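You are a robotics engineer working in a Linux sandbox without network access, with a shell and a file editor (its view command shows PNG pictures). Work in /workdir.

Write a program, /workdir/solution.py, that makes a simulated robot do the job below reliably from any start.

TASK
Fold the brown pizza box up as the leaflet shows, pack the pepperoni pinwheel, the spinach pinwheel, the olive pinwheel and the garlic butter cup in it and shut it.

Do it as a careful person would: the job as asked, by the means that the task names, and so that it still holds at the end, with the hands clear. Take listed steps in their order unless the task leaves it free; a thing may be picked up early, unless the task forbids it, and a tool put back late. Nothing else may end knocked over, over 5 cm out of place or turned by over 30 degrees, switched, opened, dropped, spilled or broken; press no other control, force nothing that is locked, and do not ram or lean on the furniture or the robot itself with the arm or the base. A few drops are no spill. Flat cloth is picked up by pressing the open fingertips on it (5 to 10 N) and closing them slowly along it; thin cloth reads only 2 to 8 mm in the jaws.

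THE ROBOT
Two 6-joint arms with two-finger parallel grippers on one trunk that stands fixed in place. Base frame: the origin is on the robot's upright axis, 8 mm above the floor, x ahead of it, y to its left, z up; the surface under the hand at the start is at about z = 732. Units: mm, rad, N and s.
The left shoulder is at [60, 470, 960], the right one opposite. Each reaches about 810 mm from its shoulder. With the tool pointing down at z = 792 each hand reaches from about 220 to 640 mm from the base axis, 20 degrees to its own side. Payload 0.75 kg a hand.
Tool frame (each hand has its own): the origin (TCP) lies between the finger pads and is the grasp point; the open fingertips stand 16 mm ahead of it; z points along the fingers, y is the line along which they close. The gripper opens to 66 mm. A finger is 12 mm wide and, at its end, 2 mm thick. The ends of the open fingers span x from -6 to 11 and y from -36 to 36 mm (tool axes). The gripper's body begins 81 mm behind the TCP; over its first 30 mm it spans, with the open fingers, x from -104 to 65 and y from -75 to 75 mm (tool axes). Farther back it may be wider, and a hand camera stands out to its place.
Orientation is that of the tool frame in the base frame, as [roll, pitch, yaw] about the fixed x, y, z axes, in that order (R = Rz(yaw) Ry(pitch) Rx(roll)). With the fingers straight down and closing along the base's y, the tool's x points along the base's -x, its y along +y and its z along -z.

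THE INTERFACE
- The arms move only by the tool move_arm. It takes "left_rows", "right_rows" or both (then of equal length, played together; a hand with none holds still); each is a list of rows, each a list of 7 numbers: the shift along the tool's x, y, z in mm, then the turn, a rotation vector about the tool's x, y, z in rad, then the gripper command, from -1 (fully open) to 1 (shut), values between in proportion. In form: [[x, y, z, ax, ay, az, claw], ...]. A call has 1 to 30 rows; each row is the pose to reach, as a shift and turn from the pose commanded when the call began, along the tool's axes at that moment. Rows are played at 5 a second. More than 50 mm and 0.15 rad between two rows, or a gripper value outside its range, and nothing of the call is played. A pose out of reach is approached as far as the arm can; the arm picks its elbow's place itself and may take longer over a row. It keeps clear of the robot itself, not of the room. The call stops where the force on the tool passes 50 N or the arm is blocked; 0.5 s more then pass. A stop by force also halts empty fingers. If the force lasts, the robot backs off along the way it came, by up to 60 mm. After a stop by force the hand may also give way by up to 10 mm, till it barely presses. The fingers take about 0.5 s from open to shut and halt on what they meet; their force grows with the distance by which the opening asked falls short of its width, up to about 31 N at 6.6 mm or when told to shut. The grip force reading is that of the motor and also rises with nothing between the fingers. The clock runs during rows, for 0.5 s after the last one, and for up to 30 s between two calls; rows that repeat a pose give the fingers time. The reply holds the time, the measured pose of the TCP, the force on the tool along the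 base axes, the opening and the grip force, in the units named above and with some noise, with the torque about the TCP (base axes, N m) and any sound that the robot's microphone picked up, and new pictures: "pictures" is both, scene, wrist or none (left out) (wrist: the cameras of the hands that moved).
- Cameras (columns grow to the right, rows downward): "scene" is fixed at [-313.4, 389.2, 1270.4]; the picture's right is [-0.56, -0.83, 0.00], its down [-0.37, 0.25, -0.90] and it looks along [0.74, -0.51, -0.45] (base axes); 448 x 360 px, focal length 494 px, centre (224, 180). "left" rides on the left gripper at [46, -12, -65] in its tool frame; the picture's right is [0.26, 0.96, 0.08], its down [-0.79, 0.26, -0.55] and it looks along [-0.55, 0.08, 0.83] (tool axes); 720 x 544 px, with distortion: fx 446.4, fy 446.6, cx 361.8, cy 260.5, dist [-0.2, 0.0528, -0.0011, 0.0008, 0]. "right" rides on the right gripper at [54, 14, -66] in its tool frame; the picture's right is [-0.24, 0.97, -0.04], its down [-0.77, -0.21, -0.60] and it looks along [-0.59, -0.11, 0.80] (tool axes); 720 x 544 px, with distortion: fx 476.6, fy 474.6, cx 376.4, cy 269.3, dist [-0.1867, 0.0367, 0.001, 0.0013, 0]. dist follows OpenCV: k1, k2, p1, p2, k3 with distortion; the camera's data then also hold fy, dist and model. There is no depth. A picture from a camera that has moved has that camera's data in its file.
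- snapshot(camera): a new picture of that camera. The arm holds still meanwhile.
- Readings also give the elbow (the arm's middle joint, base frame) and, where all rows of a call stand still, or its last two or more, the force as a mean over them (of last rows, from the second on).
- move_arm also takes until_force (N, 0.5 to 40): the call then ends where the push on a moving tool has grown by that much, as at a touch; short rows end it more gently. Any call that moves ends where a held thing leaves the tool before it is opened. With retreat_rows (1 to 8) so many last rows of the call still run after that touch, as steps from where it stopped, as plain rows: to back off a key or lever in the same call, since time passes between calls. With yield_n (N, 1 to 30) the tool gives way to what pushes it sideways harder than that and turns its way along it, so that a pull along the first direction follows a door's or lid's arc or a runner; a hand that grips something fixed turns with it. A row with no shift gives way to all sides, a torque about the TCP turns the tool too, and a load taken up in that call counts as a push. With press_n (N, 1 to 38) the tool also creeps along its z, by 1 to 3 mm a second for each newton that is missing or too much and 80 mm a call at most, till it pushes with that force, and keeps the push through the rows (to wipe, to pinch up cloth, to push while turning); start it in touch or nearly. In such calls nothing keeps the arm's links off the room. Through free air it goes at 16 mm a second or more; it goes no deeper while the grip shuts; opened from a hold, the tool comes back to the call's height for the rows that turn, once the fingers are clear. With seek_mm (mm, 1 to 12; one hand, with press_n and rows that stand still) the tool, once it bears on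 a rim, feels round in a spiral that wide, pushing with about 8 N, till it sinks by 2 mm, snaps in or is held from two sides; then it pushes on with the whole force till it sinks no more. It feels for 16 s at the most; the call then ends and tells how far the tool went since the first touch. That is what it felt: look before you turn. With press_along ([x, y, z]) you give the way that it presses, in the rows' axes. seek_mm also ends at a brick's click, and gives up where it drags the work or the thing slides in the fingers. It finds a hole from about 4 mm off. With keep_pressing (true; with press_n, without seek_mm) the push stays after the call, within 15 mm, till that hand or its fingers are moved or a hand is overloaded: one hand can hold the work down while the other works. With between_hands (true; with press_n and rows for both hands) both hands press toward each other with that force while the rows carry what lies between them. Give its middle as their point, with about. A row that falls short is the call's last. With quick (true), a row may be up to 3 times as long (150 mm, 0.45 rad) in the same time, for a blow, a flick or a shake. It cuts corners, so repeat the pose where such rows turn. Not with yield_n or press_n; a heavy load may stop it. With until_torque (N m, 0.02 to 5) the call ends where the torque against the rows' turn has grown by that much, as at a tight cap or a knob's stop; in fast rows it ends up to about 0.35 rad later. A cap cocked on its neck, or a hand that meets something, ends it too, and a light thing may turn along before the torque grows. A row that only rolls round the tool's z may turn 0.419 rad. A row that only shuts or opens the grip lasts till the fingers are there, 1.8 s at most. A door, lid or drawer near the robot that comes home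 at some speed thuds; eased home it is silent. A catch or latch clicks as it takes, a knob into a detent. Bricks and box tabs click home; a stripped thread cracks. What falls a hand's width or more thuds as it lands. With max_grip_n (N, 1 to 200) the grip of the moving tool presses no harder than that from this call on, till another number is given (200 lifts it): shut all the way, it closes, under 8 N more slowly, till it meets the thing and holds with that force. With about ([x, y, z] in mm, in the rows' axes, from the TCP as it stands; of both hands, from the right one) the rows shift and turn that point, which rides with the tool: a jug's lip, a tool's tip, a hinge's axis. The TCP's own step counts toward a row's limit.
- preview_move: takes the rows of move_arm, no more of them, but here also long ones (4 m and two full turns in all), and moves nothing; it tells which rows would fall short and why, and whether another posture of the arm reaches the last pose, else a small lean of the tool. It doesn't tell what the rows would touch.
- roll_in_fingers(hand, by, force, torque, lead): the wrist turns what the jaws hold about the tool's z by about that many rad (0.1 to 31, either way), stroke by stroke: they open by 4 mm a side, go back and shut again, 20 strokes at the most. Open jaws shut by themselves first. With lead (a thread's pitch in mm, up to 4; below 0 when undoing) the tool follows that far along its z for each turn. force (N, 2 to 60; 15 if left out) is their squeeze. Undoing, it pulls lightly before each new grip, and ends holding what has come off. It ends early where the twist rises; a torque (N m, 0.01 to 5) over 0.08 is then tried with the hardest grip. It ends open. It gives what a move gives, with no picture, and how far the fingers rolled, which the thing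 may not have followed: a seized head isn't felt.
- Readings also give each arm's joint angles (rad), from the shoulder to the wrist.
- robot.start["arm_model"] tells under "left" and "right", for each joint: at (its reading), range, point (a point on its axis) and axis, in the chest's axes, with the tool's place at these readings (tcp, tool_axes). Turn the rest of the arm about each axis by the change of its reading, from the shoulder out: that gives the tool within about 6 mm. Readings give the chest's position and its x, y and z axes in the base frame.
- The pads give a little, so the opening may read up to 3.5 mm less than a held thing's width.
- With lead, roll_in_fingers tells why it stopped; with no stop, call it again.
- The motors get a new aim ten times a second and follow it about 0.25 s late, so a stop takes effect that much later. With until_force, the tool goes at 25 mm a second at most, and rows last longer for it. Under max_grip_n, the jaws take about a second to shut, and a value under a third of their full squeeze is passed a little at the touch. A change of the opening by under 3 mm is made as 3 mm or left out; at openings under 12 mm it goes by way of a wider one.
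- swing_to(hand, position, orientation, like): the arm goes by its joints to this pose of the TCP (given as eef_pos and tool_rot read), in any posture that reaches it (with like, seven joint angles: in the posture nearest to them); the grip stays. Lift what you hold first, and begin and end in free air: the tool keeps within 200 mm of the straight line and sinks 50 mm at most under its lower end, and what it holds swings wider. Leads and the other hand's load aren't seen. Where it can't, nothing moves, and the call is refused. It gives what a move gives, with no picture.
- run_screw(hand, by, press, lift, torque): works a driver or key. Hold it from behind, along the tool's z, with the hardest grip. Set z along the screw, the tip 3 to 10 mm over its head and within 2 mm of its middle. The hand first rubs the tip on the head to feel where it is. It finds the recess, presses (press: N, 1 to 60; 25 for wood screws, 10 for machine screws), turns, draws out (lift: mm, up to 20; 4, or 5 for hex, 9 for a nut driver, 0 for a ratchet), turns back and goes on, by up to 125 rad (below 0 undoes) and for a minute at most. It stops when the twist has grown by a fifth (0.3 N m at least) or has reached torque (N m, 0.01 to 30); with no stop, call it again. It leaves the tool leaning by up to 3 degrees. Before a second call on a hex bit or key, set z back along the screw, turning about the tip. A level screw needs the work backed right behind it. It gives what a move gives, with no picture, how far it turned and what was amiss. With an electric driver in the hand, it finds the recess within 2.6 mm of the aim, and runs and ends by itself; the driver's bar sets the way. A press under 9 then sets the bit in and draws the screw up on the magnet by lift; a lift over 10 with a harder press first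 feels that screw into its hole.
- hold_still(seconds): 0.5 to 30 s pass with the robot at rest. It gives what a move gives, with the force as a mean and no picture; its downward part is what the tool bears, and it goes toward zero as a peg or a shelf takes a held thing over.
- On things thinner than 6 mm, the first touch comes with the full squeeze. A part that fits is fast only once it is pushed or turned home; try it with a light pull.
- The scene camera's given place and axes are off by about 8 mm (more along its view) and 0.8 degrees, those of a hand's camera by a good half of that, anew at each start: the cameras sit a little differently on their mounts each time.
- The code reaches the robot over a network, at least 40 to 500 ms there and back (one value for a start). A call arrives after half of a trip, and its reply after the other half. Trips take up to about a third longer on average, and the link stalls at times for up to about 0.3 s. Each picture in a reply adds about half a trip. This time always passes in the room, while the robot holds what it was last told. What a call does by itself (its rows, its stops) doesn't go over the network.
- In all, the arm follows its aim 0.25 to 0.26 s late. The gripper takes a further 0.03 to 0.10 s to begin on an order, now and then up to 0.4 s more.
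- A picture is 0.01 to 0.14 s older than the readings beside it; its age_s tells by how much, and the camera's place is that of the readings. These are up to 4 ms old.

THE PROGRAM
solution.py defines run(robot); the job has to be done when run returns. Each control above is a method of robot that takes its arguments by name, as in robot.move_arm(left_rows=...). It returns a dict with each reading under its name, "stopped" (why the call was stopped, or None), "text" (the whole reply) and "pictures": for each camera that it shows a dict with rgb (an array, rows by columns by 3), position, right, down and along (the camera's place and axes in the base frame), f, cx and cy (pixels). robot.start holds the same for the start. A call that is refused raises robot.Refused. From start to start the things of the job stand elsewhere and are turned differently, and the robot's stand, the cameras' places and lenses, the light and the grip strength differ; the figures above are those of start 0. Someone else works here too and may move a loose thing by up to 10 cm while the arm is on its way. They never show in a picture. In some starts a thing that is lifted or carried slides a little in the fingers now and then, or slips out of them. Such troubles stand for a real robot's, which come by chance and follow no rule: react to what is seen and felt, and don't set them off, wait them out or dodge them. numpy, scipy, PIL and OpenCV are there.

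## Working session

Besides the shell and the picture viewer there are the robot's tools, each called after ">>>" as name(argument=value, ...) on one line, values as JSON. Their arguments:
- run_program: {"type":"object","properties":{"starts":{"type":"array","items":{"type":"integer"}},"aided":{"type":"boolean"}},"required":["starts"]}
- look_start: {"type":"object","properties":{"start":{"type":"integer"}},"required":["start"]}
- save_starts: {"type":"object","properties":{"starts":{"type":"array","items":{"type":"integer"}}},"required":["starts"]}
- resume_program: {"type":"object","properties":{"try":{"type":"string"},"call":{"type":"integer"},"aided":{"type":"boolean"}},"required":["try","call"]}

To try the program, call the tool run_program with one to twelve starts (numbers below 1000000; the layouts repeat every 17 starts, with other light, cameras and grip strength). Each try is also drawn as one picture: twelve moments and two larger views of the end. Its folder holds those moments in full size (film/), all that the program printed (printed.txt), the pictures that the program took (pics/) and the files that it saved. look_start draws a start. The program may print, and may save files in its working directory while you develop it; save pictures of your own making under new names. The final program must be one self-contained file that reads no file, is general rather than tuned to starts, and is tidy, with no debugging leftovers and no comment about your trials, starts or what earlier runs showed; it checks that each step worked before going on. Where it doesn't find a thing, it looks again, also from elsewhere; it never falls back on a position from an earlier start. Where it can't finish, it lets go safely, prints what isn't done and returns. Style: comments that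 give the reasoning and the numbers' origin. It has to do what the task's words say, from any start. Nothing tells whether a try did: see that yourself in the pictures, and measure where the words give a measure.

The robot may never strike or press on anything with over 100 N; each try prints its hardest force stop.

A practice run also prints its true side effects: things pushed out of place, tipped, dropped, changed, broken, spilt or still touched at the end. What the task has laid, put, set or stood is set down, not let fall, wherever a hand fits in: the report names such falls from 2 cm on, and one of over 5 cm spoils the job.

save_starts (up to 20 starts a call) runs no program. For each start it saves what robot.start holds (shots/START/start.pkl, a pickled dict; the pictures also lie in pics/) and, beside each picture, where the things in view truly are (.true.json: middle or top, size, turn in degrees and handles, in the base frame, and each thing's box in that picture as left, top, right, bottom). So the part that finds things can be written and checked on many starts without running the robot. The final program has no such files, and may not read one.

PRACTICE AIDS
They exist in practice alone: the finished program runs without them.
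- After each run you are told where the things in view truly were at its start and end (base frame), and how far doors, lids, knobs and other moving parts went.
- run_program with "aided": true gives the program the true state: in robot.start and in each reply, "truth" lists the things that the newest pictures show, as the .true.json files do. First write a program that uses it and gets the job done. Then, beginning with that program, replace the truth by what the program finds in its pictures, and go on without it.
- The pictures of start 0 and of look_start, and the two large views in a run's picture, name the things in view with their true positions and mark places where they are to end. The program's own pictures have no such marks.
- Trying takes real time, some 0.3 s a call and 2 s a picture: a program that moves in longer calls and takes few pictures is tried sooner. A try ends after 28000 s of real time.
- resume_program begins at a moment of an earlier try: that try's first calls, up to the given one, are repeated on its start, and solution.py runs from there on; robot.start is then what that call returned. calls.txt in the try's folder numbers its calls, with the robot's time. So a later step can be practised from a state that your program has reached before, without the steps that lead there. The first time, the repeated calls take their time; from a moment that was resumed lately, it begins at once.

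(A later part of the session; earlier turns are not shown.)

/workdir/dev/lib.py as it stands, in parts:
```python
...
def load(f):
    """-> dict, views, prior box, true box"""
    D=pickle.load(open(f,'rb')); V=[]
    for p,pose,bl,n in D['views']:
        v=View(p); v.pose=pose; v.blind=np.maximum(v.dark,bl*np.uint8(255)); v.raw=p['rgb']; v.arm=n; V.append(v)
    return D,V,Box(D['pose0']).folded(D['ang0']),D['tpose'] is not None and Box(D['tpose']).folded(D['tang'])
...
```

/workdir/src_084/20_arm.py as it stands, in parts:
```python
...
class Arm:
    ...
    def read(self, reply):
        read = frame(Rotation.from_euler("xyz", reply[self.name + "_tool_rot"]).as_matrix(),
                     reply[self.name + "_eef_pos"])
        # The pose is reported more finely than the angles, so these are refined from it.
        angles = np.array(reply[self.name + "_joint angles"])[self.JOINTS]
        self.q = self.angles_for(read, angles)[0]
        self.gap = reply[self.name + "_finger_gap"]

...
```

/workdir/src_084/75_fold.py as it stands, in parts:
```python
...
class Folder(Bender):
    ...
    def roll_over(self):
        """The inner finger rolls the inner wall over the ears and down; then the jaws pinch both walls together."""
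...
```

```bash
cd /workdir && for r in 060 061 062 063 064 065 066 067; do echo "== $r"; grep -v '\] P \|FOOD\|STEP\|SURVEY\|^ *$\|\] L ' runs/${r}_*/printed.txt | cut -c1-330 | head -12; done; python3 - <<'E'
import pickle,glob
for d in sorted(glob.glob('/workdir/runs/08[18]*')):
    f=sorted(glob.glob(d+'/w*_food.pkl'))[2]
    T=pickle.load(open(f,'rb'))['T']
    print(d[-3:],[(k[:3],t['size']) for k,t in T.items() if 'pinw' in k or 'cup' in k])
E
```

```text
== 060
G step 2 2 53.8:53.0/0.0 50.7:50.0/0.1 47.6:48.8/2.7 44.5:48.8/2.9 41.4:48.8/3.1 48.8/2.8
G step 2 2 52.8:52.9/0.1 49.7:49.1/0.7 46.6:48.6/2.0 43.5:48.6/2.2 40.4:48.6/2.2 48.6/2.0
G step 2 2 51.8:51.7/0.0 48.7:48.6/2.2 45.6:48.6/2.1 42.5:48.6/2.1 48.6/2.8
G step 2 1 53.8:52.5/0.0 50.7:49.0/0.9 47.6:49.0/1.2 44.5:49.0/0.5 41.4:49.0/0.5 38.3:49.0/1.3 49.0/0.7
G step 2 1 52.8:52.0/0.0 49.7:48.6/2.1 46.6:48.6/2.1 43.5:48.6/1.6 48.6/2.1
G step 2 1 51.8:50.0/0.0 48.7:48.3/4.0 45.6:48.5/3.3 42.5:48.5/3.0 48.5/3.1
G step 2 200 53.8:54.1/0.1 50.7:51.0/0.0 47.6:48.5/3.4 48.5/2.6
G step 2 200 52.8:53.0/0.1 49.7:50.0/0.1 46.6:48.3/7.8 48.3/7.9
G step 2 200 51.8:52.0/0.3 48.7:49.1/0.0 45.6:48.1/12.8 48.1/12.7
G shut 2 2 1.2s:54.1/0.0 2.5s:49.0/2.1 3.8s:49.0/2.1 5.1s:48.8/2.7 6.4s:48.8/2.2 7.7s:48.8/1.9 9.1s:48.8/2.3
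G shut 2 2 1.7s:49.1/2.2 3.0s:49.1/2.2 4.3s:49.1/2.5 5.6s:49.1/2.0 7.0s:49.1/2.4 8.3s:49.1/2.4 9.6s:49.1/2.7
G shut 2 2 1.8s:49.1/2.8 3.1s:49.1/2.7 4.4s:49.1/3.2 5.7s:49.1/3.6 7.0s:49.1/2.9 8.4s:49.1/3.3 9.7s:49.1/3.3
== 061
G piece [472.3 135.2 735.9]
G probe 1 56.0:55.9/0.2 55.4:55.1/0.0 54.8:55.1/0.1 54.2:53.9/0.2 53.6:53.9/0.0 53.0:52.9/0.0 52.4:52.9/0.1 51.8:51.9/0.0 51.2:51.0/0.7 50.6:48.8/1.7 16s 51.9/0.0 51.9/0.2 51.9/0.0
G probe 1 52.0:51.9/0.1 51.4:51.9/0.0 50.8:50.7/1.1 50.2:48.6/1.9 6s 48.6/1.8 48.6/1.1 48.6/1.9
   # 74 ['stopped in row 2 (left hand): the held thing left the tool; the commanded pose is now the measured one']
G probe 1 51.8:51.7/0.2 51.2:51.7/0.0 50.6:50.8/0.9 50.0:50.0/0.8 49.4:49.3/0.6 48.8:49.0/1.3 48.2:48.5/2.1 13s 48.5/1.6 48.5/2.0 48.5/1.8
G probe 1 49.9:48.5/1.8 2s
G probe 1 51.3:51.2/0.0 50.7:51.2/0.2 50.1:48.6/1.8 9s
G probe 1 51.5:51.5/0.0 50.9:50.8/0.6 50.3:50.3/0.9 49.7:49.8/1.0 49.1:49.1/1.6 8s
   # 97 ['stopped in row 2 (left hand): the held thing left the tool; the commanded pose is now the measured one']
   # 100 ['stopped in row 2 (left hand): the held thing left the tool; the commanded pose is now the measured one']
G probe 1 50.5:50.3/0.8 49.9:49.8/0.9 49.3:49.1/0.8 48.7:48.6/1.4 12s
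G probe 1 50.4:48.6/1.6 2s mg 51.7/0.0 46.8/8.5 46.9/2.6
== 062
G piece [472.2 135.2 735.9]
   # 51 ['stopped in row 1 (left hand): the held thing left the tool; the commanded pose is now the measured one']
   # 55 ['stopped in row 1 (left hand): the held thing left the tool; the commanded pose is now the measured one']
   # 58 ['stopped in row 1 (left hand): the held thing left the tool; the commanded pose is now the measured one']
   # 61 ['stopped in row 1 (left hand): the held thing left the tool; the commanded pose is now the measured one']
G probe 1 57.0:57.0/0.0 54.0:54.1/0.0 51.0:51.2/0.4 48.0:47.8/0.0 45.0:45.1/0.8 42.0:41.5/0.2 39.0:38.8/0.9 36.0:36.0/1.5 36.0/1.5 23s
G probe 1 57.2:57.0/0.0 54.2:54.1/0.0 51.2:51.0/0.1 48.2:47.9/0.0 45.2:45.1/0.2 42.2:42.0/0.0 39.2:38.9/0.1 36.2:36.4/1.1 33.2:34.3/4.6 34.3/5.5 14s
   # 84 ['stopped in row 1 (left hand): the held thing left the tool; the commanded pose is now the measured one']
G probe 1 57.4:57.0/0.0 54.4:54.1/0.1 51.4:51.0/0.1 48.4:47.9/0.2 45.4:45.1/0.0 42.4:42.0/0.2 39.4:38.9/0.0 36.4:36.4/0.5 33.4:34.3/5.4 34.3/5.2 16s
G probe 1 57.6:58.0/0.1 54.6:55.1/0.1 51.6:52.0/0.2 48.6:49.0/0.1 45.6:46.1/0.0 42.6:43.0/0.1 39.6:40.0/0.1 36.6:35.7/3.5 35.4/1.8 12s
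G probe 1 57.8:58.0/0.0 54.8:55.1/0.1 51.8:52.0/0.1 48.8:49.0/0.0 45.8:46.1/0.0 42.8:43.0/0.1 39.8:40.0/0.1 36.8:35.0/2.5 35.0/2.0 12s
G probe 1 58.0:58.0/0.0 55.0:55.1/0.0 52.0:52.0/0.1 49.0:49.0/0.0 46.0:46.1/0.1 43.0:43.0/0.1 40.0:40.0/0.1 37.0:37.2/1.3 37.2/1.2 12s
== 063
G probe 1 1 44.2/7.1>65.6 45.1/2.0>65.1 44.2/2.9>65.3 44.4/2.3>65.3 45.7/0.9>64.8 42.0/1.8>64.6 44.0/1.4>63.9 41.0/3.5>63.2 42.7/1.6>62.6 40.5/2.6>65.5 41.8/1.2>64.8 40.5/2.6>65.5 40.3/2.7>64.3 40.3/2.8>64.3 40.0/2.5>63.9 40.0/2.8>62.9 41.5/0.8>63.6 40.1/2.1>66.0 42.3/1.0>64.9 41.5/1.2>65.5 41.7/0.9>64.8 41.1/1.0>64.1 40.0/3.0>6
G probe 3 2 47.8/2.4>65.6 45.7/1.3>65.3 47.6/1.0>65.6 44.5/1.8>64.9 44.4/8.8>64.9 42.8/3.0>63.9 43.2/2.5>63.2 41.7/2.4>63.1 44.0/0.9>62.9 41.8/2.0>66.0 41.8/2.7>64.9 42.8/1.2>64.9 41.5/2.9>64.4 41.5/2.8>64.6 42.3/1.7>63.4 41.7/2.9>63.6 42.2/2.0>63.1 41.0/2.6>66.0 41.5/2.5>65.5 40.5/3.2>64.4 40.1/8.3>64.1 41.0/1.5>63.9 40.5/2.7>6
G probe 0 1 47.9/6.5>66.0 46.9/2.3>66.0 48.3/1.1>65.3 45.2/2.5>65.3 43.9/1.5>64.3 44.4/2.1>64.3 43.7/2.8>63.8 43.2/2.1>63.2 44.5/0.8>62.6 45.1/0.7>66.0 45.2/0.3>65.3 44.5/0.8>64.6 43.5/2.4>64.6 42.3/3.1>64.4 43.9/1.4>63.8 43.4/1.2>63.4 41.7/2.8>63.6 43.0/0.6>66.0 42.5/1.8>65.5 41.1/3.4>64.9 40.3/3.1>64.3 40.5/2.6>64.4 40.6/2.3>6
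[210 500s] DONE griptest4 | 334 -162 737 yaw -7  
[210 500s] END | 334 -162 737 yaw -7  
== 064
   # 48 ['stopped in row 3 (left hand): the held thing left the tool; the commanded pose is now the measured one']
   # 53 ['stopped in row 3 (left hand): the held thing left the tool; the commanded pose is now the measured one']
   # 58 ['stopped in row 3 (left hand): the held thing left the tool; the commanded pose is now the measured one']
   # 63 ['stopped in row 3 (left hand): the held thing left the tool; the commanded pose is now the measured one']
   # 68 ['stopped in row 4 (left hand): the held thing left the tool; the commanded pose is now the measured one']
   # 73 ['stopped in row 4 (left hand): the held thing left the tool; the commanded pose is now the measured one']
   # 78 ['stopped in row 3 (left hand): the held thing left the tool; the commanded pose is now the measured one']
   # 83 ['stopped in row 2 (left hand): the held thing left the tool; the commanded pose is now the measured one']
G probe 1 200 49 48.5/2.0 48.5/2.0 48.5/2.3 48.5/1.8 49.0/1.1 48.5/2.2 48.5/1.8 48.5/1.9
   # 88 ['stopped in row 3 (left hand): the held thing left the tool; the commanded pose is now the measured one']
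   # 93 ['stopped in row 3 (left hand): the held thing left the tool; the commanded pose is now the measured one']
G probe 1 200 48 47.1/4.0 47.6/0.0 47.6/0.0 47.6/0.1 47.6/0.0 47.6/0.1 47.6/0.0 47.6/0.0
== 065
G 0 55.8:55.9/0.2 54.5:55.1/0.0 53.2:53.0/0.1 52.0:52.0/0.4 50.8:50.0/1.7 | 50.8:50.0/0.9 50.8:50.0/1.8
   # 58 ['stopped in row 8 (left hand): the held thing left the tool; the commanded pose is now the measured one']
G 0 50.8:50.8/0.0 49.6:50.0/0.1 48.3:49.0/0.0 47.1:47.1/0.7 46.7:46.1/1.6 | 46.7:46.1/2.1 46.7:46.1/1.8
G 0 47.9:48.1/0.3 46.6:46.9/0.0 45.4:45.1/0.0 44.1:44.4/0.8 43.8:42.0/1.9 | 43.8:42.0/1.4 43.8:42.0/1.8
G 0 45.9:46.1/0.1 44.7:45.1/0.0 43.4:43.4/0.7 43.1:41.8/2.6 | 43.1:41.8/1.6 43.1:41.8/2.8
   # 86 ['stopped in row 6 (left hand): the held thing left the tool; the commanded pose is now the measured one']
G 0 45.4:45.9/0.0 44.2:44.2/1.4 43.8:45.1/0.0 42.6:41.8/2.1 | 42.6:41.8/2.3 42.6:41.8/1.7
G 0 44.8:44.9/0.0 43.6:42.0/1.9 | 43.6:42.0/2.0 43.6:42.0/1.8
G 0 46.5:46.1/0.1 45.2:45.1/0.0 44.0:44.4/1.2 43.6:42.0/2.2 | 43.6:42.0/1.5 43.6:42.0/2.2
   # 116 ['stopped in row 6 (left hand): the held thing left the tool; the commanded pose is now the measured one']
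G 1 54.5:55.1/0.1 53.2:53.0/0.2 52.0:52.0/0.0 50.8:51.2/0.4 49.5:48.6/1.6 | 49.5:48.6/1.3 49.5:48.6/1.2
   # 124 ['stopped in row 6 (left hand): the held thing left the tool; the commanded pose is now the measured one']
== 066
   # 64 ['stopped in row 3 (left hand): the held thing left the tool; the commanded pose is now the measured one']
   # 75 ['stopped in row 3 (left hand): the held thing left the tool; the commanded pose is now the measured one']
G 0 47.0:47.3/0.0 45.8:46.1/0.1 44.5:44.2/0.2 43.2:43.4/1.1 42.9:42.7/2.4 | 42.9:42.7/2.0 42.9:42.7/2.2
G 0 43.8:43.9/0.6 43.4:43.4/0.1 42.2:42.0/0.1 40.9:40.6/0.0 39.7:39.8/0.0 38.4:38.8/0.1 37.2:36.7/0.2 |
G 0 44.1:43.9/0.0 42.9:42.8/0.0 41.6:41.8/0.0 40.4:40.8/0.1 39.1:38.8/0.0 37.9:37.7/0.0 36.6:36.7/0.0 |
G 0 44.4:44.9/0.0 43.1:42.8/0.0 41.9:41.8/0.1 40.6:40.8/0.0 39.4:39.8/0.0 38.1:37.7/0.0 36.9:36.7/0.0 |
G 0 43.9:43.9/0.0 42.6:42.8/0.1 41.4:41.8/0.0 40.1:39.8/0.0 38.9:38.8/0.1 37.6:37.7/0.0 36.4:36.7/0.0 |
G 0 44.6:44.9/0.0 43.3:43.9/0.1 42.1:41.8/0.0 40.8:40.8/0.2 39.6:39.8/0.0 38.3:38.8/0.1 37.1:36.7/0.2 |
G 0 44.7:44.9/0.0 43.4:43.9/0.0 42.2:41.8/0.1 40.9:40.8/0.1 39.7:39.8/0.1 38.4:38.8/0.1 37.2:36.7/0.1 |
   # 397 ['stopped in row 2 (left hand): the held thing left the tool; the commanded pose is now the measured one']
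G 1 52.0:51.9/0.1 50.8:50.7/0.1 49.5:49.6/0.0 48.2:49.5/0.2 47.0:46.2/2.2 | 47.0:46.2/1.6 47.0:46.2/1.9
G 1 50.1:50.2/0.2 48.8:49.0/0.1 47.6:46.2/1.6 | 47.6:46.2/1.1 47.6:46.2/1.2
== 067
   # 46 ['stopped in row 13 (left hand): the held thing left the tool; the commanded pose is now the measured one']
G probe 1 1 30 46.8/1.2>46.8/0.0 46.9/1.2>46.9/0.9 46.9/0.5>46.9/0.9 46.2/1.4>46.2/1.2 42.7/0.1>42.7/0.0 42.7/0.0>42.7/0.1 41.7/0.2>41.7/0.1 41.0/1.2>41.0/0.3 40.3/0.9>40.3/1.6
   # 81 ['stopped in row 19 (left hand): the held thing left the tool; the commanded pose is now the measured one']
   # 84 ['stopped in row 11 (left hand): the held thing left the tool; the commanded pose is now the measured one']
   # 92 ['stopped in row 30 (left hand): the held thing left the tool; the commanded pose is now the measured one']
G probe 3 2 30 42.7/2.5>42.7/2.7 43.2/1.4>43.2/0.7 41.8/0.0>41.8/0.1 42.8/0.0>42.8/0.1 41.1/0.8>41.1/1.2 42.2/0.1>42.2/0.1 41.5/0.9>41.5/1.0 40.8/0.5>40.8/0.2 42.8/0.1>42.8/0.0
   # 129 ['stopped in row 30 (left hand): the held thing left the tool; the commanded pose is now the measured one']
   # 143 ['stopped in row 30 (left hand): the held thing left the tool; the commanded pose is now the measured one']
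G probe 0 3.5 30 46.2/4.2>46.2/4.1 47.1/2.2>47.1/1.7 42.3/0.7>42.3/1.1 41.7/0.6>41.7/1.1 43.7/0.2>43.7/0.0 42.2/1.2>42.2/0.6 42.5/0.7>42.5/1.2 41.8/1.3>41.8/1.3 42.2/1.1>42.3/1.3
[152 483s] DONE griptest7 | 334 -162 737 yaw -7  
[152 483s] END | 334 -162 737 yaw -7  
145 [('pep', [53.0, 53.0, 20.0]), ('spi', [53.0, 53.0, 20.0]), ('oli', [53.0, 53.0, 20.0]), ('gar', [52.0, 52.0, 19.0])]
146 [('pep', [50.0, 50.0, 20.0]), ('spi', [50.0, 50.0, 20.0]), ('oli', [50.0, 50.0, 20.0]), ('gar', [56.0, 56.0, 21.0])]
148 [('pep', [50.0, 50.0, 20.0]), ('spi', [50.0, 50.0, 20.0]), ('oli', [50.0, 50.0, 20.0]), ('gar', [49.0, 49.0, 19.0])]
152 [('pep', [47.0, 47.0, 21.0]), ('spi', [47.0, 47.0, 21.0]), ('oli', [47.0, 47.0, 21.0]), ('gar', [54.0, 54.0, 21.0])]
153 [('pep', [52.0, 52.0, 20.0]), ('spi', [52.0, 52.0, 20.0]), ('oli', [52.0, 52.0, 20.0]), ('gar', [56.0, 56.0, 23.0])]
154 [('pep', [48.0, 48.0, 20.0]), ('spi', [48.0, 48.0, 20.0]), ('oli', [48.0, 48.0, 20.0]), ('gar', [50.0, 50.0, 21.0])]
155 [('pep', [51.0, 51.0, 21.0]), ('spi', [51.0, 51.0, 21.0]), ('oli', [51.0, 51.0, 21.0]), ('gar', [49.0, 49.0, 20.0])]
156 [('pep', [54.0, 54.0, 21.0]), ('spi', [54.0, 54.0, 21.0]), ('oli', [54.0, 54.0, 21.0]), ('gar', [54.0, 54.0, 22.0])]
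207 [('pep', [54.0, 54.0, 21.0]), ('spi', [54.0, 54.0, 21.0]), ('oli', [54.0, 54.0, 21.0]), ('gar', [54.0, 54.0, 22.0])]
208 [('pep', [51.0, 51.0, 19.0]), ('spi', [51.0, 51.0, 19.0]), ('oli', [51.0, 51.0, 19.0]), ('gar', [53.0, 53.0, 20.0])]
209 [('pep', [49.0, 49.0, 20.0]), ('spi', [49.0, 49.0, 20.0]), ('oli', [49.0, 49.0, 20.0]), ('gar', [48.0, 48.0, 21.0])]
210 [('pep', [50.0, 50.0, 19.0]), ('spi', [50.0, 50.0, 19.0]), ('oli', [50.0, 50.0, 19.0]), ('gar', [51.0, 51.0, 21.0])]
211 [('pep', [52.0, 52.0, 20.0]), ('spi', [52.0, 52.0, 20.0]), ('oli', [52.0, 52.0, 20.0]), ('gar', [49.0, 49.0, 20.0])]
212 [('pep', [49.0, 49.0, 19.0]), ('spi', [49.0, 49.0, 19.0]), ('oli', [49.0, 49.0, 19.0]), ('gar', [56.0, 56.0, 23.0])]
213 [('pep', [53.0, 53.0, 20.0]), ('spi', [53.0, 53.0, 20.0]), ('oli', [53.0, 53.0, 20.0]), ('gar', [52.0, 52.0, 19.0])]
215 [('pep', [49.0, 49.0, 20.0]), ('spi', [49.0, 49.0, 20.0]), ('oli', [49.0, 49.0, 20.0]), ('gar', [53.0, 53.0, 20.0])]
```

```bash
cd /workdir && ls runs/066*/ | grep -v pkl; for r in 064 065 066; do echo "== $r"; grep '^G ' runs/${r}_*/printed.txt | cut -c1-250 | awk 'NR<=40' | awk '{k=$2 $3; if($2=="probe"||c[$2]++<2) print}'; done; python3 - <<'E'
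import glob,re
o=[]
for d in sorted(glob.glob('/workdir/runs/05[89]*')+glob.glob('/workdir/runs/069*')+glob.glob('/workdir/runs/07[45]*')+glob.glob('/workdir/runs/08[18]*')):
    try: t=open(d+'/printed.txt').read()
    except: continue
    F=[float(f) for f in re.findall(r'P roll_over.* g[6-9]\.\d/(\S+)',t)]
    o.append((max(F,default=0),d[-3:]))
print(sorted(o))
E
```

```text
calls.txt
film
film.png
printed.txt
solution.py
== 064
G probe 1 200 49 48.5/2.0 48.5/2.0 48.5/2.3 48.5/1.8 49.0/1.1 48.5/2.2 48.5/1.8 48.5/1.9
G probe 1 200 48 47.1/4.0 47.6/0.0 47.6/0.0 47.6/0.1 47.6/0.0 47.6/0.1 47.6/0.0 47.6/0.0
G probe 1 200 47 46.6/0.1 46.6/0.2 46.6/0.1 46.6/0.1 46.6/0.1 46.6/0.1 46.6/0.0 46.6/0.1
G probe 1 200 46 45.6/0.0 45.6/0.1 45.6/0.1 45.6/0.1 45.6/0.2 45.6/0.1 45.6/0.1 45.6/0.0
G probe 3 200 46 46.8/3.2 46.2/0.0 46.1/0.0 46.1/0.2 46.1/0.1 46.1/0.0 46.1/0.1 46.1/0.0
G probe 3 200 45 45.1/0.2 45.1/0.1 45.1/0.2 45.1/0.0 45.1/0.1 45.1/0.1 45.1/0.0 45.1/0.1
G probe 3 200 44 43.9/0.1 43.9/0.0 43.9/0.1 43.9/0.1 43.9/0.2 43.9/0.0 43.9/0.0 43.9/0.1
G probe 3 200 43 43.2/0.7 43.2/0.9 43.2/0.2 43.2/0.7 43.2/0.1 43.2/0.5 43.0/0.4 43.2/0.1
G probe 0 2 49 49.1/0.0 48.3/0.1 48.5/0.1 48.1/0.0 48.1/0.0 48.1/0.1 47.9/0.0 48.5/0.1
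G probe 0 2 48 48.3/0.1 47.9/0.0 48.1/0.0 48.5/0.0 48.5/0.0 47.9/0.0 48.3/0.1 47.9/0.2
G probe 0 2 47 47.9/0.1 47.9/0.0 47.9/0.1 48.3/0.2 47.9/0.1 46.9/0.1 47.9/0.1 45.6/0.4
G probe 0 2 46 45.1/0.6 46.9/0.0 46.9/0.1 45.2/0.5 45.6/0.3 44.9/0.1 46.8/0.1 45.1/0.6
== 065
G 0 55.8:55.9/0.2 54.5:55.1/0.0 53.2:53.0/0.1 52.0:52.0/0.4 50.8:50.0/1.7 | 50.8:50.0/0.9 50.8:50.0/1.8
G 0 50.8:50.8/0.0 49.6:50.0/0.1 48.3:49.0/0.0 47.1:47.1/0.7 46.7:46.1/1.6 | 46.7:46.1/2.1 46.7:46.1/1.8
G 1 54.5:55.1/0.1 53.2:53.0/0.2 52.0:52.0/0.0 50.8:51.2/0.4 49.5:48.6/1.6 | 49.5:48.6/1.3 49.5:48.6/1.2
G 1 48.2:48.6/0.1 46.9:46.9/0.6 46.6:44.9/1.3 46.2:46.1/0.3 45.0:44.5/1.5 | 45.0:44.5/1.5 45.0:44.5/2.1
G 2 53.2:53.6/0.0 52.0:51.5/0.1 50.8:50.5/0.1 49.5:49.5/0.1 48.2:48.5/27.9 | 48.2:48.5/27.8 48.2:48.5/28.4
G 2 50.7:51.0/0.2 49.4:49.0/0.1 48.2:48.3/0.8 47.8:47.9/27.8 | 47.8:47.9/27.9 47.8:47.9/27.5
G 3 52.0:51.9/0.1 50.8:50.8/0.0 49.5:50.0/0.4 48.2:48.3/1.1 47.9:46.9/1.9 | 47.9:46.9/1.4 47.9:46.9/0.9
G 3 48.2:48.5/0.0 47.0:45.4/1.2 46.6:46.4/0.0 45.4:45.2/0.5 45.0:45.2/0.9 | 45.0:45.2/0.6 45.0:45.2/0.4
== 066
G 0 47.0:47.3/0.0 45.8:46.1/0.1 44.5:44.2/0.2 43.2:43.4/1.1 42.9:42.7/2.4 | 42.9:42.7/2.0 42.9:42.7/2.2
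G 0 43.8:43.9/0.6 43.4:43.4/0.1 42.2:42.0/0.1 40.9:40.6/0.0 39.7:39.8/0.0 38.4:38.8/0.1 37.2:36.7/0.2 |
G 1 52.0:51.9/0.1 50.8:50.7/0.1 49.5:49.6/0.0 48.2:49.5/0.2 47.0:46.2/2.2 | 47.0:46.2/1.6 47.0:46.2/1.9
G 1 50.1:50.2/0.2 48.8:49.0/0.1 47.6:46.2/1.6 | 47.6:46.2/1.1 47.6:46.2/1.2
G 2 53.2:53.0/0.2 52.0:52.0/0.0 50.8:51.0/0.2 49.5:50.0/0.0 48.2:49.0/2.5 | 48.2:49.0/2.4 48.2:49.0/2.8
G 2 51.5:51.9/0.1 50.2:51.2/3.0 | 50.2:51.2/3.6 50.2:51.2/3.0
G 3 44.5:44.4/0.7 44.1:44.2/0.7 43.8:44.2/0.1 42.5:43.9/0.1 41.3:40.5/1.3 | 41.3:40.5/1.9 41.3:40.5/1.3
G 3 44.1:44.5/0.1 42.9:43.2/0.3 41.6:40.5/1.3 41.3:40.5/1.6 | 41.3:40.5/1.3 41.3:40.5/1.4
[(0, '119'), (0, '120'), (0, '121'), (0, '122'), (0, '123'), (0, '125'), (0, '126'), (0, '127'), (0, '128'), (0, '129'), (0, '130'), (0, '131'), (0, '132'), (0, '134'), (0, '134'), (0, '135'), (0, '137'), (0, '137'), (0, '143'), (0, '164'), (16.2, '207'), (19.9, '209'), (20.0, '149'), (21.6, '141'), (22.1, '147'), (22.5, '144'), (22.7, '210'), (22.8, '148'), (23.2, '135'), (23.8, '151'), (24.2, '154'), (24.7, '150'), (25.3, '140'), (26.2, '208'), (26.7, '215'), (27.0, '142'), (27.1, '213'), (27.2, '125'), (27.3, '156'), (27.8, '139'), (27.9, '130'), (27.9, '211'), (29.2, '136'), (29.7, '146'), (29.8, '123'), (30.0, '123'), (31.3, '145'), (32.3, '153'), (32.6, '155'), (32.8, '138'), (32.8, '212'), (33.0, '152')]
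```

```bash
cd /workdir && ls && wc -l src/*.py && cat src/80_pack.py
```

```text
dev
dev_v1
lg
mk
mock
pics
pr
runs
seg
sheet
shots
show
showf
sl
sm
solution.py
src
src_074
src_075
src_084
src_v1
start0
tab.py
v
win
  119 src/10_geom.py
  295 src/20_arm.py
  157 src/30_cam.py
  120 src/40_box.py
  180 src/50_see.py
   74 src/60_food.py
  133 src/70_job.py
  121 src/72_slide.py
  423 src/75_fold.py
  199 src/80_pack.py
   66 src/90_run.py
 1887 total
# --------------------------------------------------------------------------- carrying the food

PIECES = 4  # three pinwheels and the cup; they are of a size and all go in, so they need not be told apart
GENTLE_GRIP = 2  # N; the jaws pass this at the touch, and soft food keeps a dent from 7 N on
GRIP_HEIGHT = 14  # the fingertips then end 4 mm over the table
PARKING = [(x, y) for y in (395, 478) for x in (570, 490, 410)]  # to the left of all that the box sweeps
IN_THE_BOX = [(x, y, HALF_CARD) for y in (-41, 29) for x in (35, -35)]  # clear of where wings and flap come down


class Packer(Folder):
    """Finds the food, takes it out of the way and packs it."""

    def __init__(self, robot):
        super().__init__(robot)
        self.food = []  # the middle of each piece's underside

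    def search_food(self, enough, views=()):
        """Looks over the table from one place after another till what is found is enough."""
        views = list(views)
        for arm, x, y, roll in [(self.left, x, y, roll) for roll in (0, 70) for y in (120, 330) for x in (320, 540)] \
                + [(self.right, x, -120, 0) for x in (320, 540)]:
            found = find_food(views, self.box) if views else []
            if enough(found):
                return found
            self.play(self.away(self.other(arm)))
            views += self.view_from(arm, vec(x, y, self.table), roll)
        found = find_food(views, self.box)
        if not enough(found):
            raise Failed("not all the food is to be seen")
        return found

    def find_piece(self, arm, index, grasp):
        """Brings a piece's place up to date: from just behind its grasp, else from higher up, else from all round."""
        foot, others = self.food[index], self.others(index)

        def unclaimed(found):
            return [seen for seen in found if all(norm(seen - other) > 30 for other in others)]

        self.play(self.away(self.other(arm)))
        self.play(self.over(arm, grasp @ shift((20, 0, -60)), height=65))
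        views = [self.cameras[arm].look()]
        found = find_food(views, self.box)
        if not any(norm(seen - foot) < 25 for seen in unclaimed(found)):
            found = self.search_food(unclaimed, views + self.view_from(arm, foot, 0, 120, 400))
            self.play(self.away(self.other(arm)))
        self.food[index] = min(unclaimed(found), key=lambda seen: norm(seen - foot))

    def others(self, index):
        return self.food[:index] + self.food[index + 1:]

    def room(self, pose, index):
        """How far the open hand keeps from the other pieces and from the walls, up to what is ample."""
        points = apply(pose, np.vstack([finger_hull(1, OPEN), finger_hull(-1, OPEN), HAND]))
        low = points[points[:, 2] < self.table + 30]
        gaps = [norm((low - other) * LEVEL).min() - FOOD_RADIUS for other in self.others(index)]
        for name in ("far side", "near side", "front", "inner", "far back ear", "near back ear"):
            if self.box.angles[name] > 45:
                local = apply(inverse(self.box.panel(name)), points)
                heights = local[PANELS[name].outside_by(local) < 3, 2]
                if len(heights):
                    gaps.append(max(heights.min(), -heights.max()) - HALF_CARD)
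        return min(gaps + [5])

    def grasps(self, arm, index):
        """Tool poses that take a piece by its sides: those with room first, and of these the most upright."""
        point, found = self.food[index] + GRIP_HEIGHT * Z, []
        inward = unit((arm.points[0] - point) * LEVEL)
        for lean in (0, 8, -8, 16, -16, 24, 30, 37):
            for yaw in (0, 25, -25, 50, -50, 75, -75):
                back = turn(Z, yaw) @ inward
                axes = leaning(back, lean, back)
                pose = frame(axes, point - axes @ vec(3, 0, 6))
                if clear_of_bench(pose) and all(arm.reaches(shift(up * Z - 6 * inward) @ pose) for up in (0, 60)):
                    found.append(pose)
        return sorted(found, key=lambda pose: -self.room(pose, index))

    def route(self, grasp, place):
        """The poses from a grasp to its place.

        So that a piece that slips has not far to fall, it goes just over the other food, and higher only at the walls.
        """
        low, high = 32 * Z, 64 * Z
        move, spin = place[:3, 3] - grasp[:3, 3], rotvec(place[:3, :3] @ grasp[:3, :3].T)
        if self.box.angles["front"] > 45:
            for part in np.linspace(0, 1, 50):
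                pose = frame(rot(spin * part) @ grasp[:3, :3], grasp[:3, 3] + move * part)
                if self.box.off_floor(pose[:3, 3]) < 65:
                    return [shift(low) @ grasp, shift(low) @ pose, shift(high) @ pose, shift(high) @ place, place]
        return [shift(low) @ grasp, shift(low) @ place, place]

    def plan_carry(self, arm, index, targets):
        """A grasp, the route from it and the first free target that it can be taken to; or None."""
        source, grasps = self.food[index], self.grasps(arm, index)
        for target in targets:
            if any(norm(target - other) < 2 * FOOD_RADIUS for other in self.others(index)):
                continue
            # The hand turns with the arm's swing about the shoulder, or as little more as gives it room.
            before, after = (np.degrees(np.arctan2(*(p - arm.points[0])[1::-1])) for p in (source, target))
            for grasp in grasps:
                places = [shift(target - source - Z) @ hinge(source, Z, after - before + extra) @ grasp
                          for extra in (0, 15, -15, 30, -30, 45, -45, 60, -60)]
                for place in sorted(filter(clear_of_bench, places), key=lambda pose: -self.room(pose, index)):
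                    with suppress(Failed):
                        route, way = self.route(grasp, place), Way(arm).swing(grasp)
                        first = len(way.steps)
                        for pose in route:
                            way.line(pose, 300)
                        if min(step[4] for step in way.steps[first:]) > 0.2:  # a straight wrist would spin round
                            return grasp, route, target
        return None

    def carry(self, arm, grasp, route):
        """Takes a piece along a route and sets it down. Gives the pose where the hand parted from it."""
        self.play(self.over(arm, grasp, height=64).line(shift(25 * Z) @ grasp, 60).line(grasp, 40))
        self.play(Way(arm).stay(1, opening=0).stay(4), max_grip_n=GENTLE_GRIP)
        width = arm.gap

        def is_lost():  # the jaws go on shutting
            return arm.gap < max(35, width - 6)

        try:
            for pose in route:
                if not is_lost():
                    level = abs(pose[2, 3] - Way(arm).end[2, 3]) < 15
                    self.play(Way(arm).line(pose, 150 if level else 45), is_lost=is_lost)
        except Failed:  # the piece goes back to where it lay, rather than being let fall
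            self.rig.anchor()
            self.play(self.over(arm, grasp, 0, 65).line(grasp, 45), is_lost=is_lost)
        parted = Way(arm).end
        self.play(Way(arm).stay(1, opening=OPEN).stay(2).line(self.lifted(parted, 70)))
        return parted

    def draw_nearer(self, index):
        """Draws a piece that lies too far out to be lifted over the table, toward the nearer arm."""
        source = self.food[index]
        arm = min(self.arms, key=lambda arm: norm(arm.points[0] - source))
        inward = unit((arm.points[0] - source) * LEVEL)

        def grasp(short, lean=48):  # leaning any more, the hand's body would meet the table
            return tip_at(source + short * inward + 6 * Z, leaning(inward, lean, inward))

        # Taken more than 20 mm short of its middle, the piece would be squeezed away.
        short = next((short for short in range(-10, 21, 2) if arm.solve(grasp(short))[1] < 2.5), None)
        if short is None or any(norm(source + 130 * inward - other) < 85 for other in self.others(index)):
            raise Failed("a piece lies where neither hand can take it")
        self.find_piece(arm, index, grasp(short + 6, 36))
        if norm(self.food[index] - source) < 12:
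            parted = self.carry(arm, grasp(short), [grasp(short + 60, 40)])
            self.food[index] = (apply(parted, TIP) - short * inward) * LEVEL + source[2] * Z
            self.find_piece(arm, index, grasp(60, 30))

    def bring(self, index, targets):
        """Takes a piece to one of these places, and looks for it after each carry till it is seen there.

        What only the right hand reaches is first put between the hands.
        """
        between = [vec(x, y, self.table) for y in (20, 70, 120, 250) for x in (370, 450)]
        between = [p for p in between if apply(inverse(self.box.pose), p)[1] > FRONT + 70
                   and all(norm(p - other) > 76 for other in self.others(index))]
        for _ in range(10):
            source = self.food[index]
            if any(norm((source - target) * LEVEL) < 10 for target in targets):
                return
            arm, plan = self.left, self.plan_carry(self.left, index, targets)
            if plan is None:
                arm, plan = self.right, self.plan_carry(self.right, index, between)
            if plan is None:
                self.draw_nearer(index)
                continue
            grasp, route, target = plan
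            self.find_piece(arm, index, grasp)
            moved = self.food[index] - source
            if norm(moved) < 8:
                parted = self.carry(arm, shift(moved) @ grasp, [shift(moved) @ route[0]] + route[1:])
                self.food[index] = apply(parted, TIP) * LEVEL + target[2] * Z
                self.find_piece(arm, index, parted)
        raise Failed("a piece does not stay in the hand")

    def clear_table(self):
        views = () if self.food else self.surveys[0][1]
        self.food = self.search_food(lambda found: len(found) >= PIECES, views)[:PIECES]
        # The nearer pieces go first, as the hand leans over their places to reach the farther ones.
        self.food.sort(key=lambda foot: min(norm(foot - arm.points[0]) for arm in self.arms))
        for index in range(PIECES):
            self.bring(index, [vec(x, y, self.table) for x, y in PARKING])
        self.play(*(self.away(arm) for arm in self.arms), max_grip_n=FULL_GRIP)

    def pack(self):
        self.food.sort(key=lambda foot: foot[1])
        for index in range(PIECES):
            self.bring(index, apply(self.box.pose, IN_THE_BOX))
        self.look_from_above()
        self.food = self.search_food(lambda found: len(found) >= PIECES,
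                                     self.view_from(self.left, self.box.pose[:3, 3], 0, 120, 400))
        inside = [foot for foot in self.food if self.box.off_floor(foot) < 0]
        if len(inside) < PIECES:
            raise Failed("not all the food is in the box")
```

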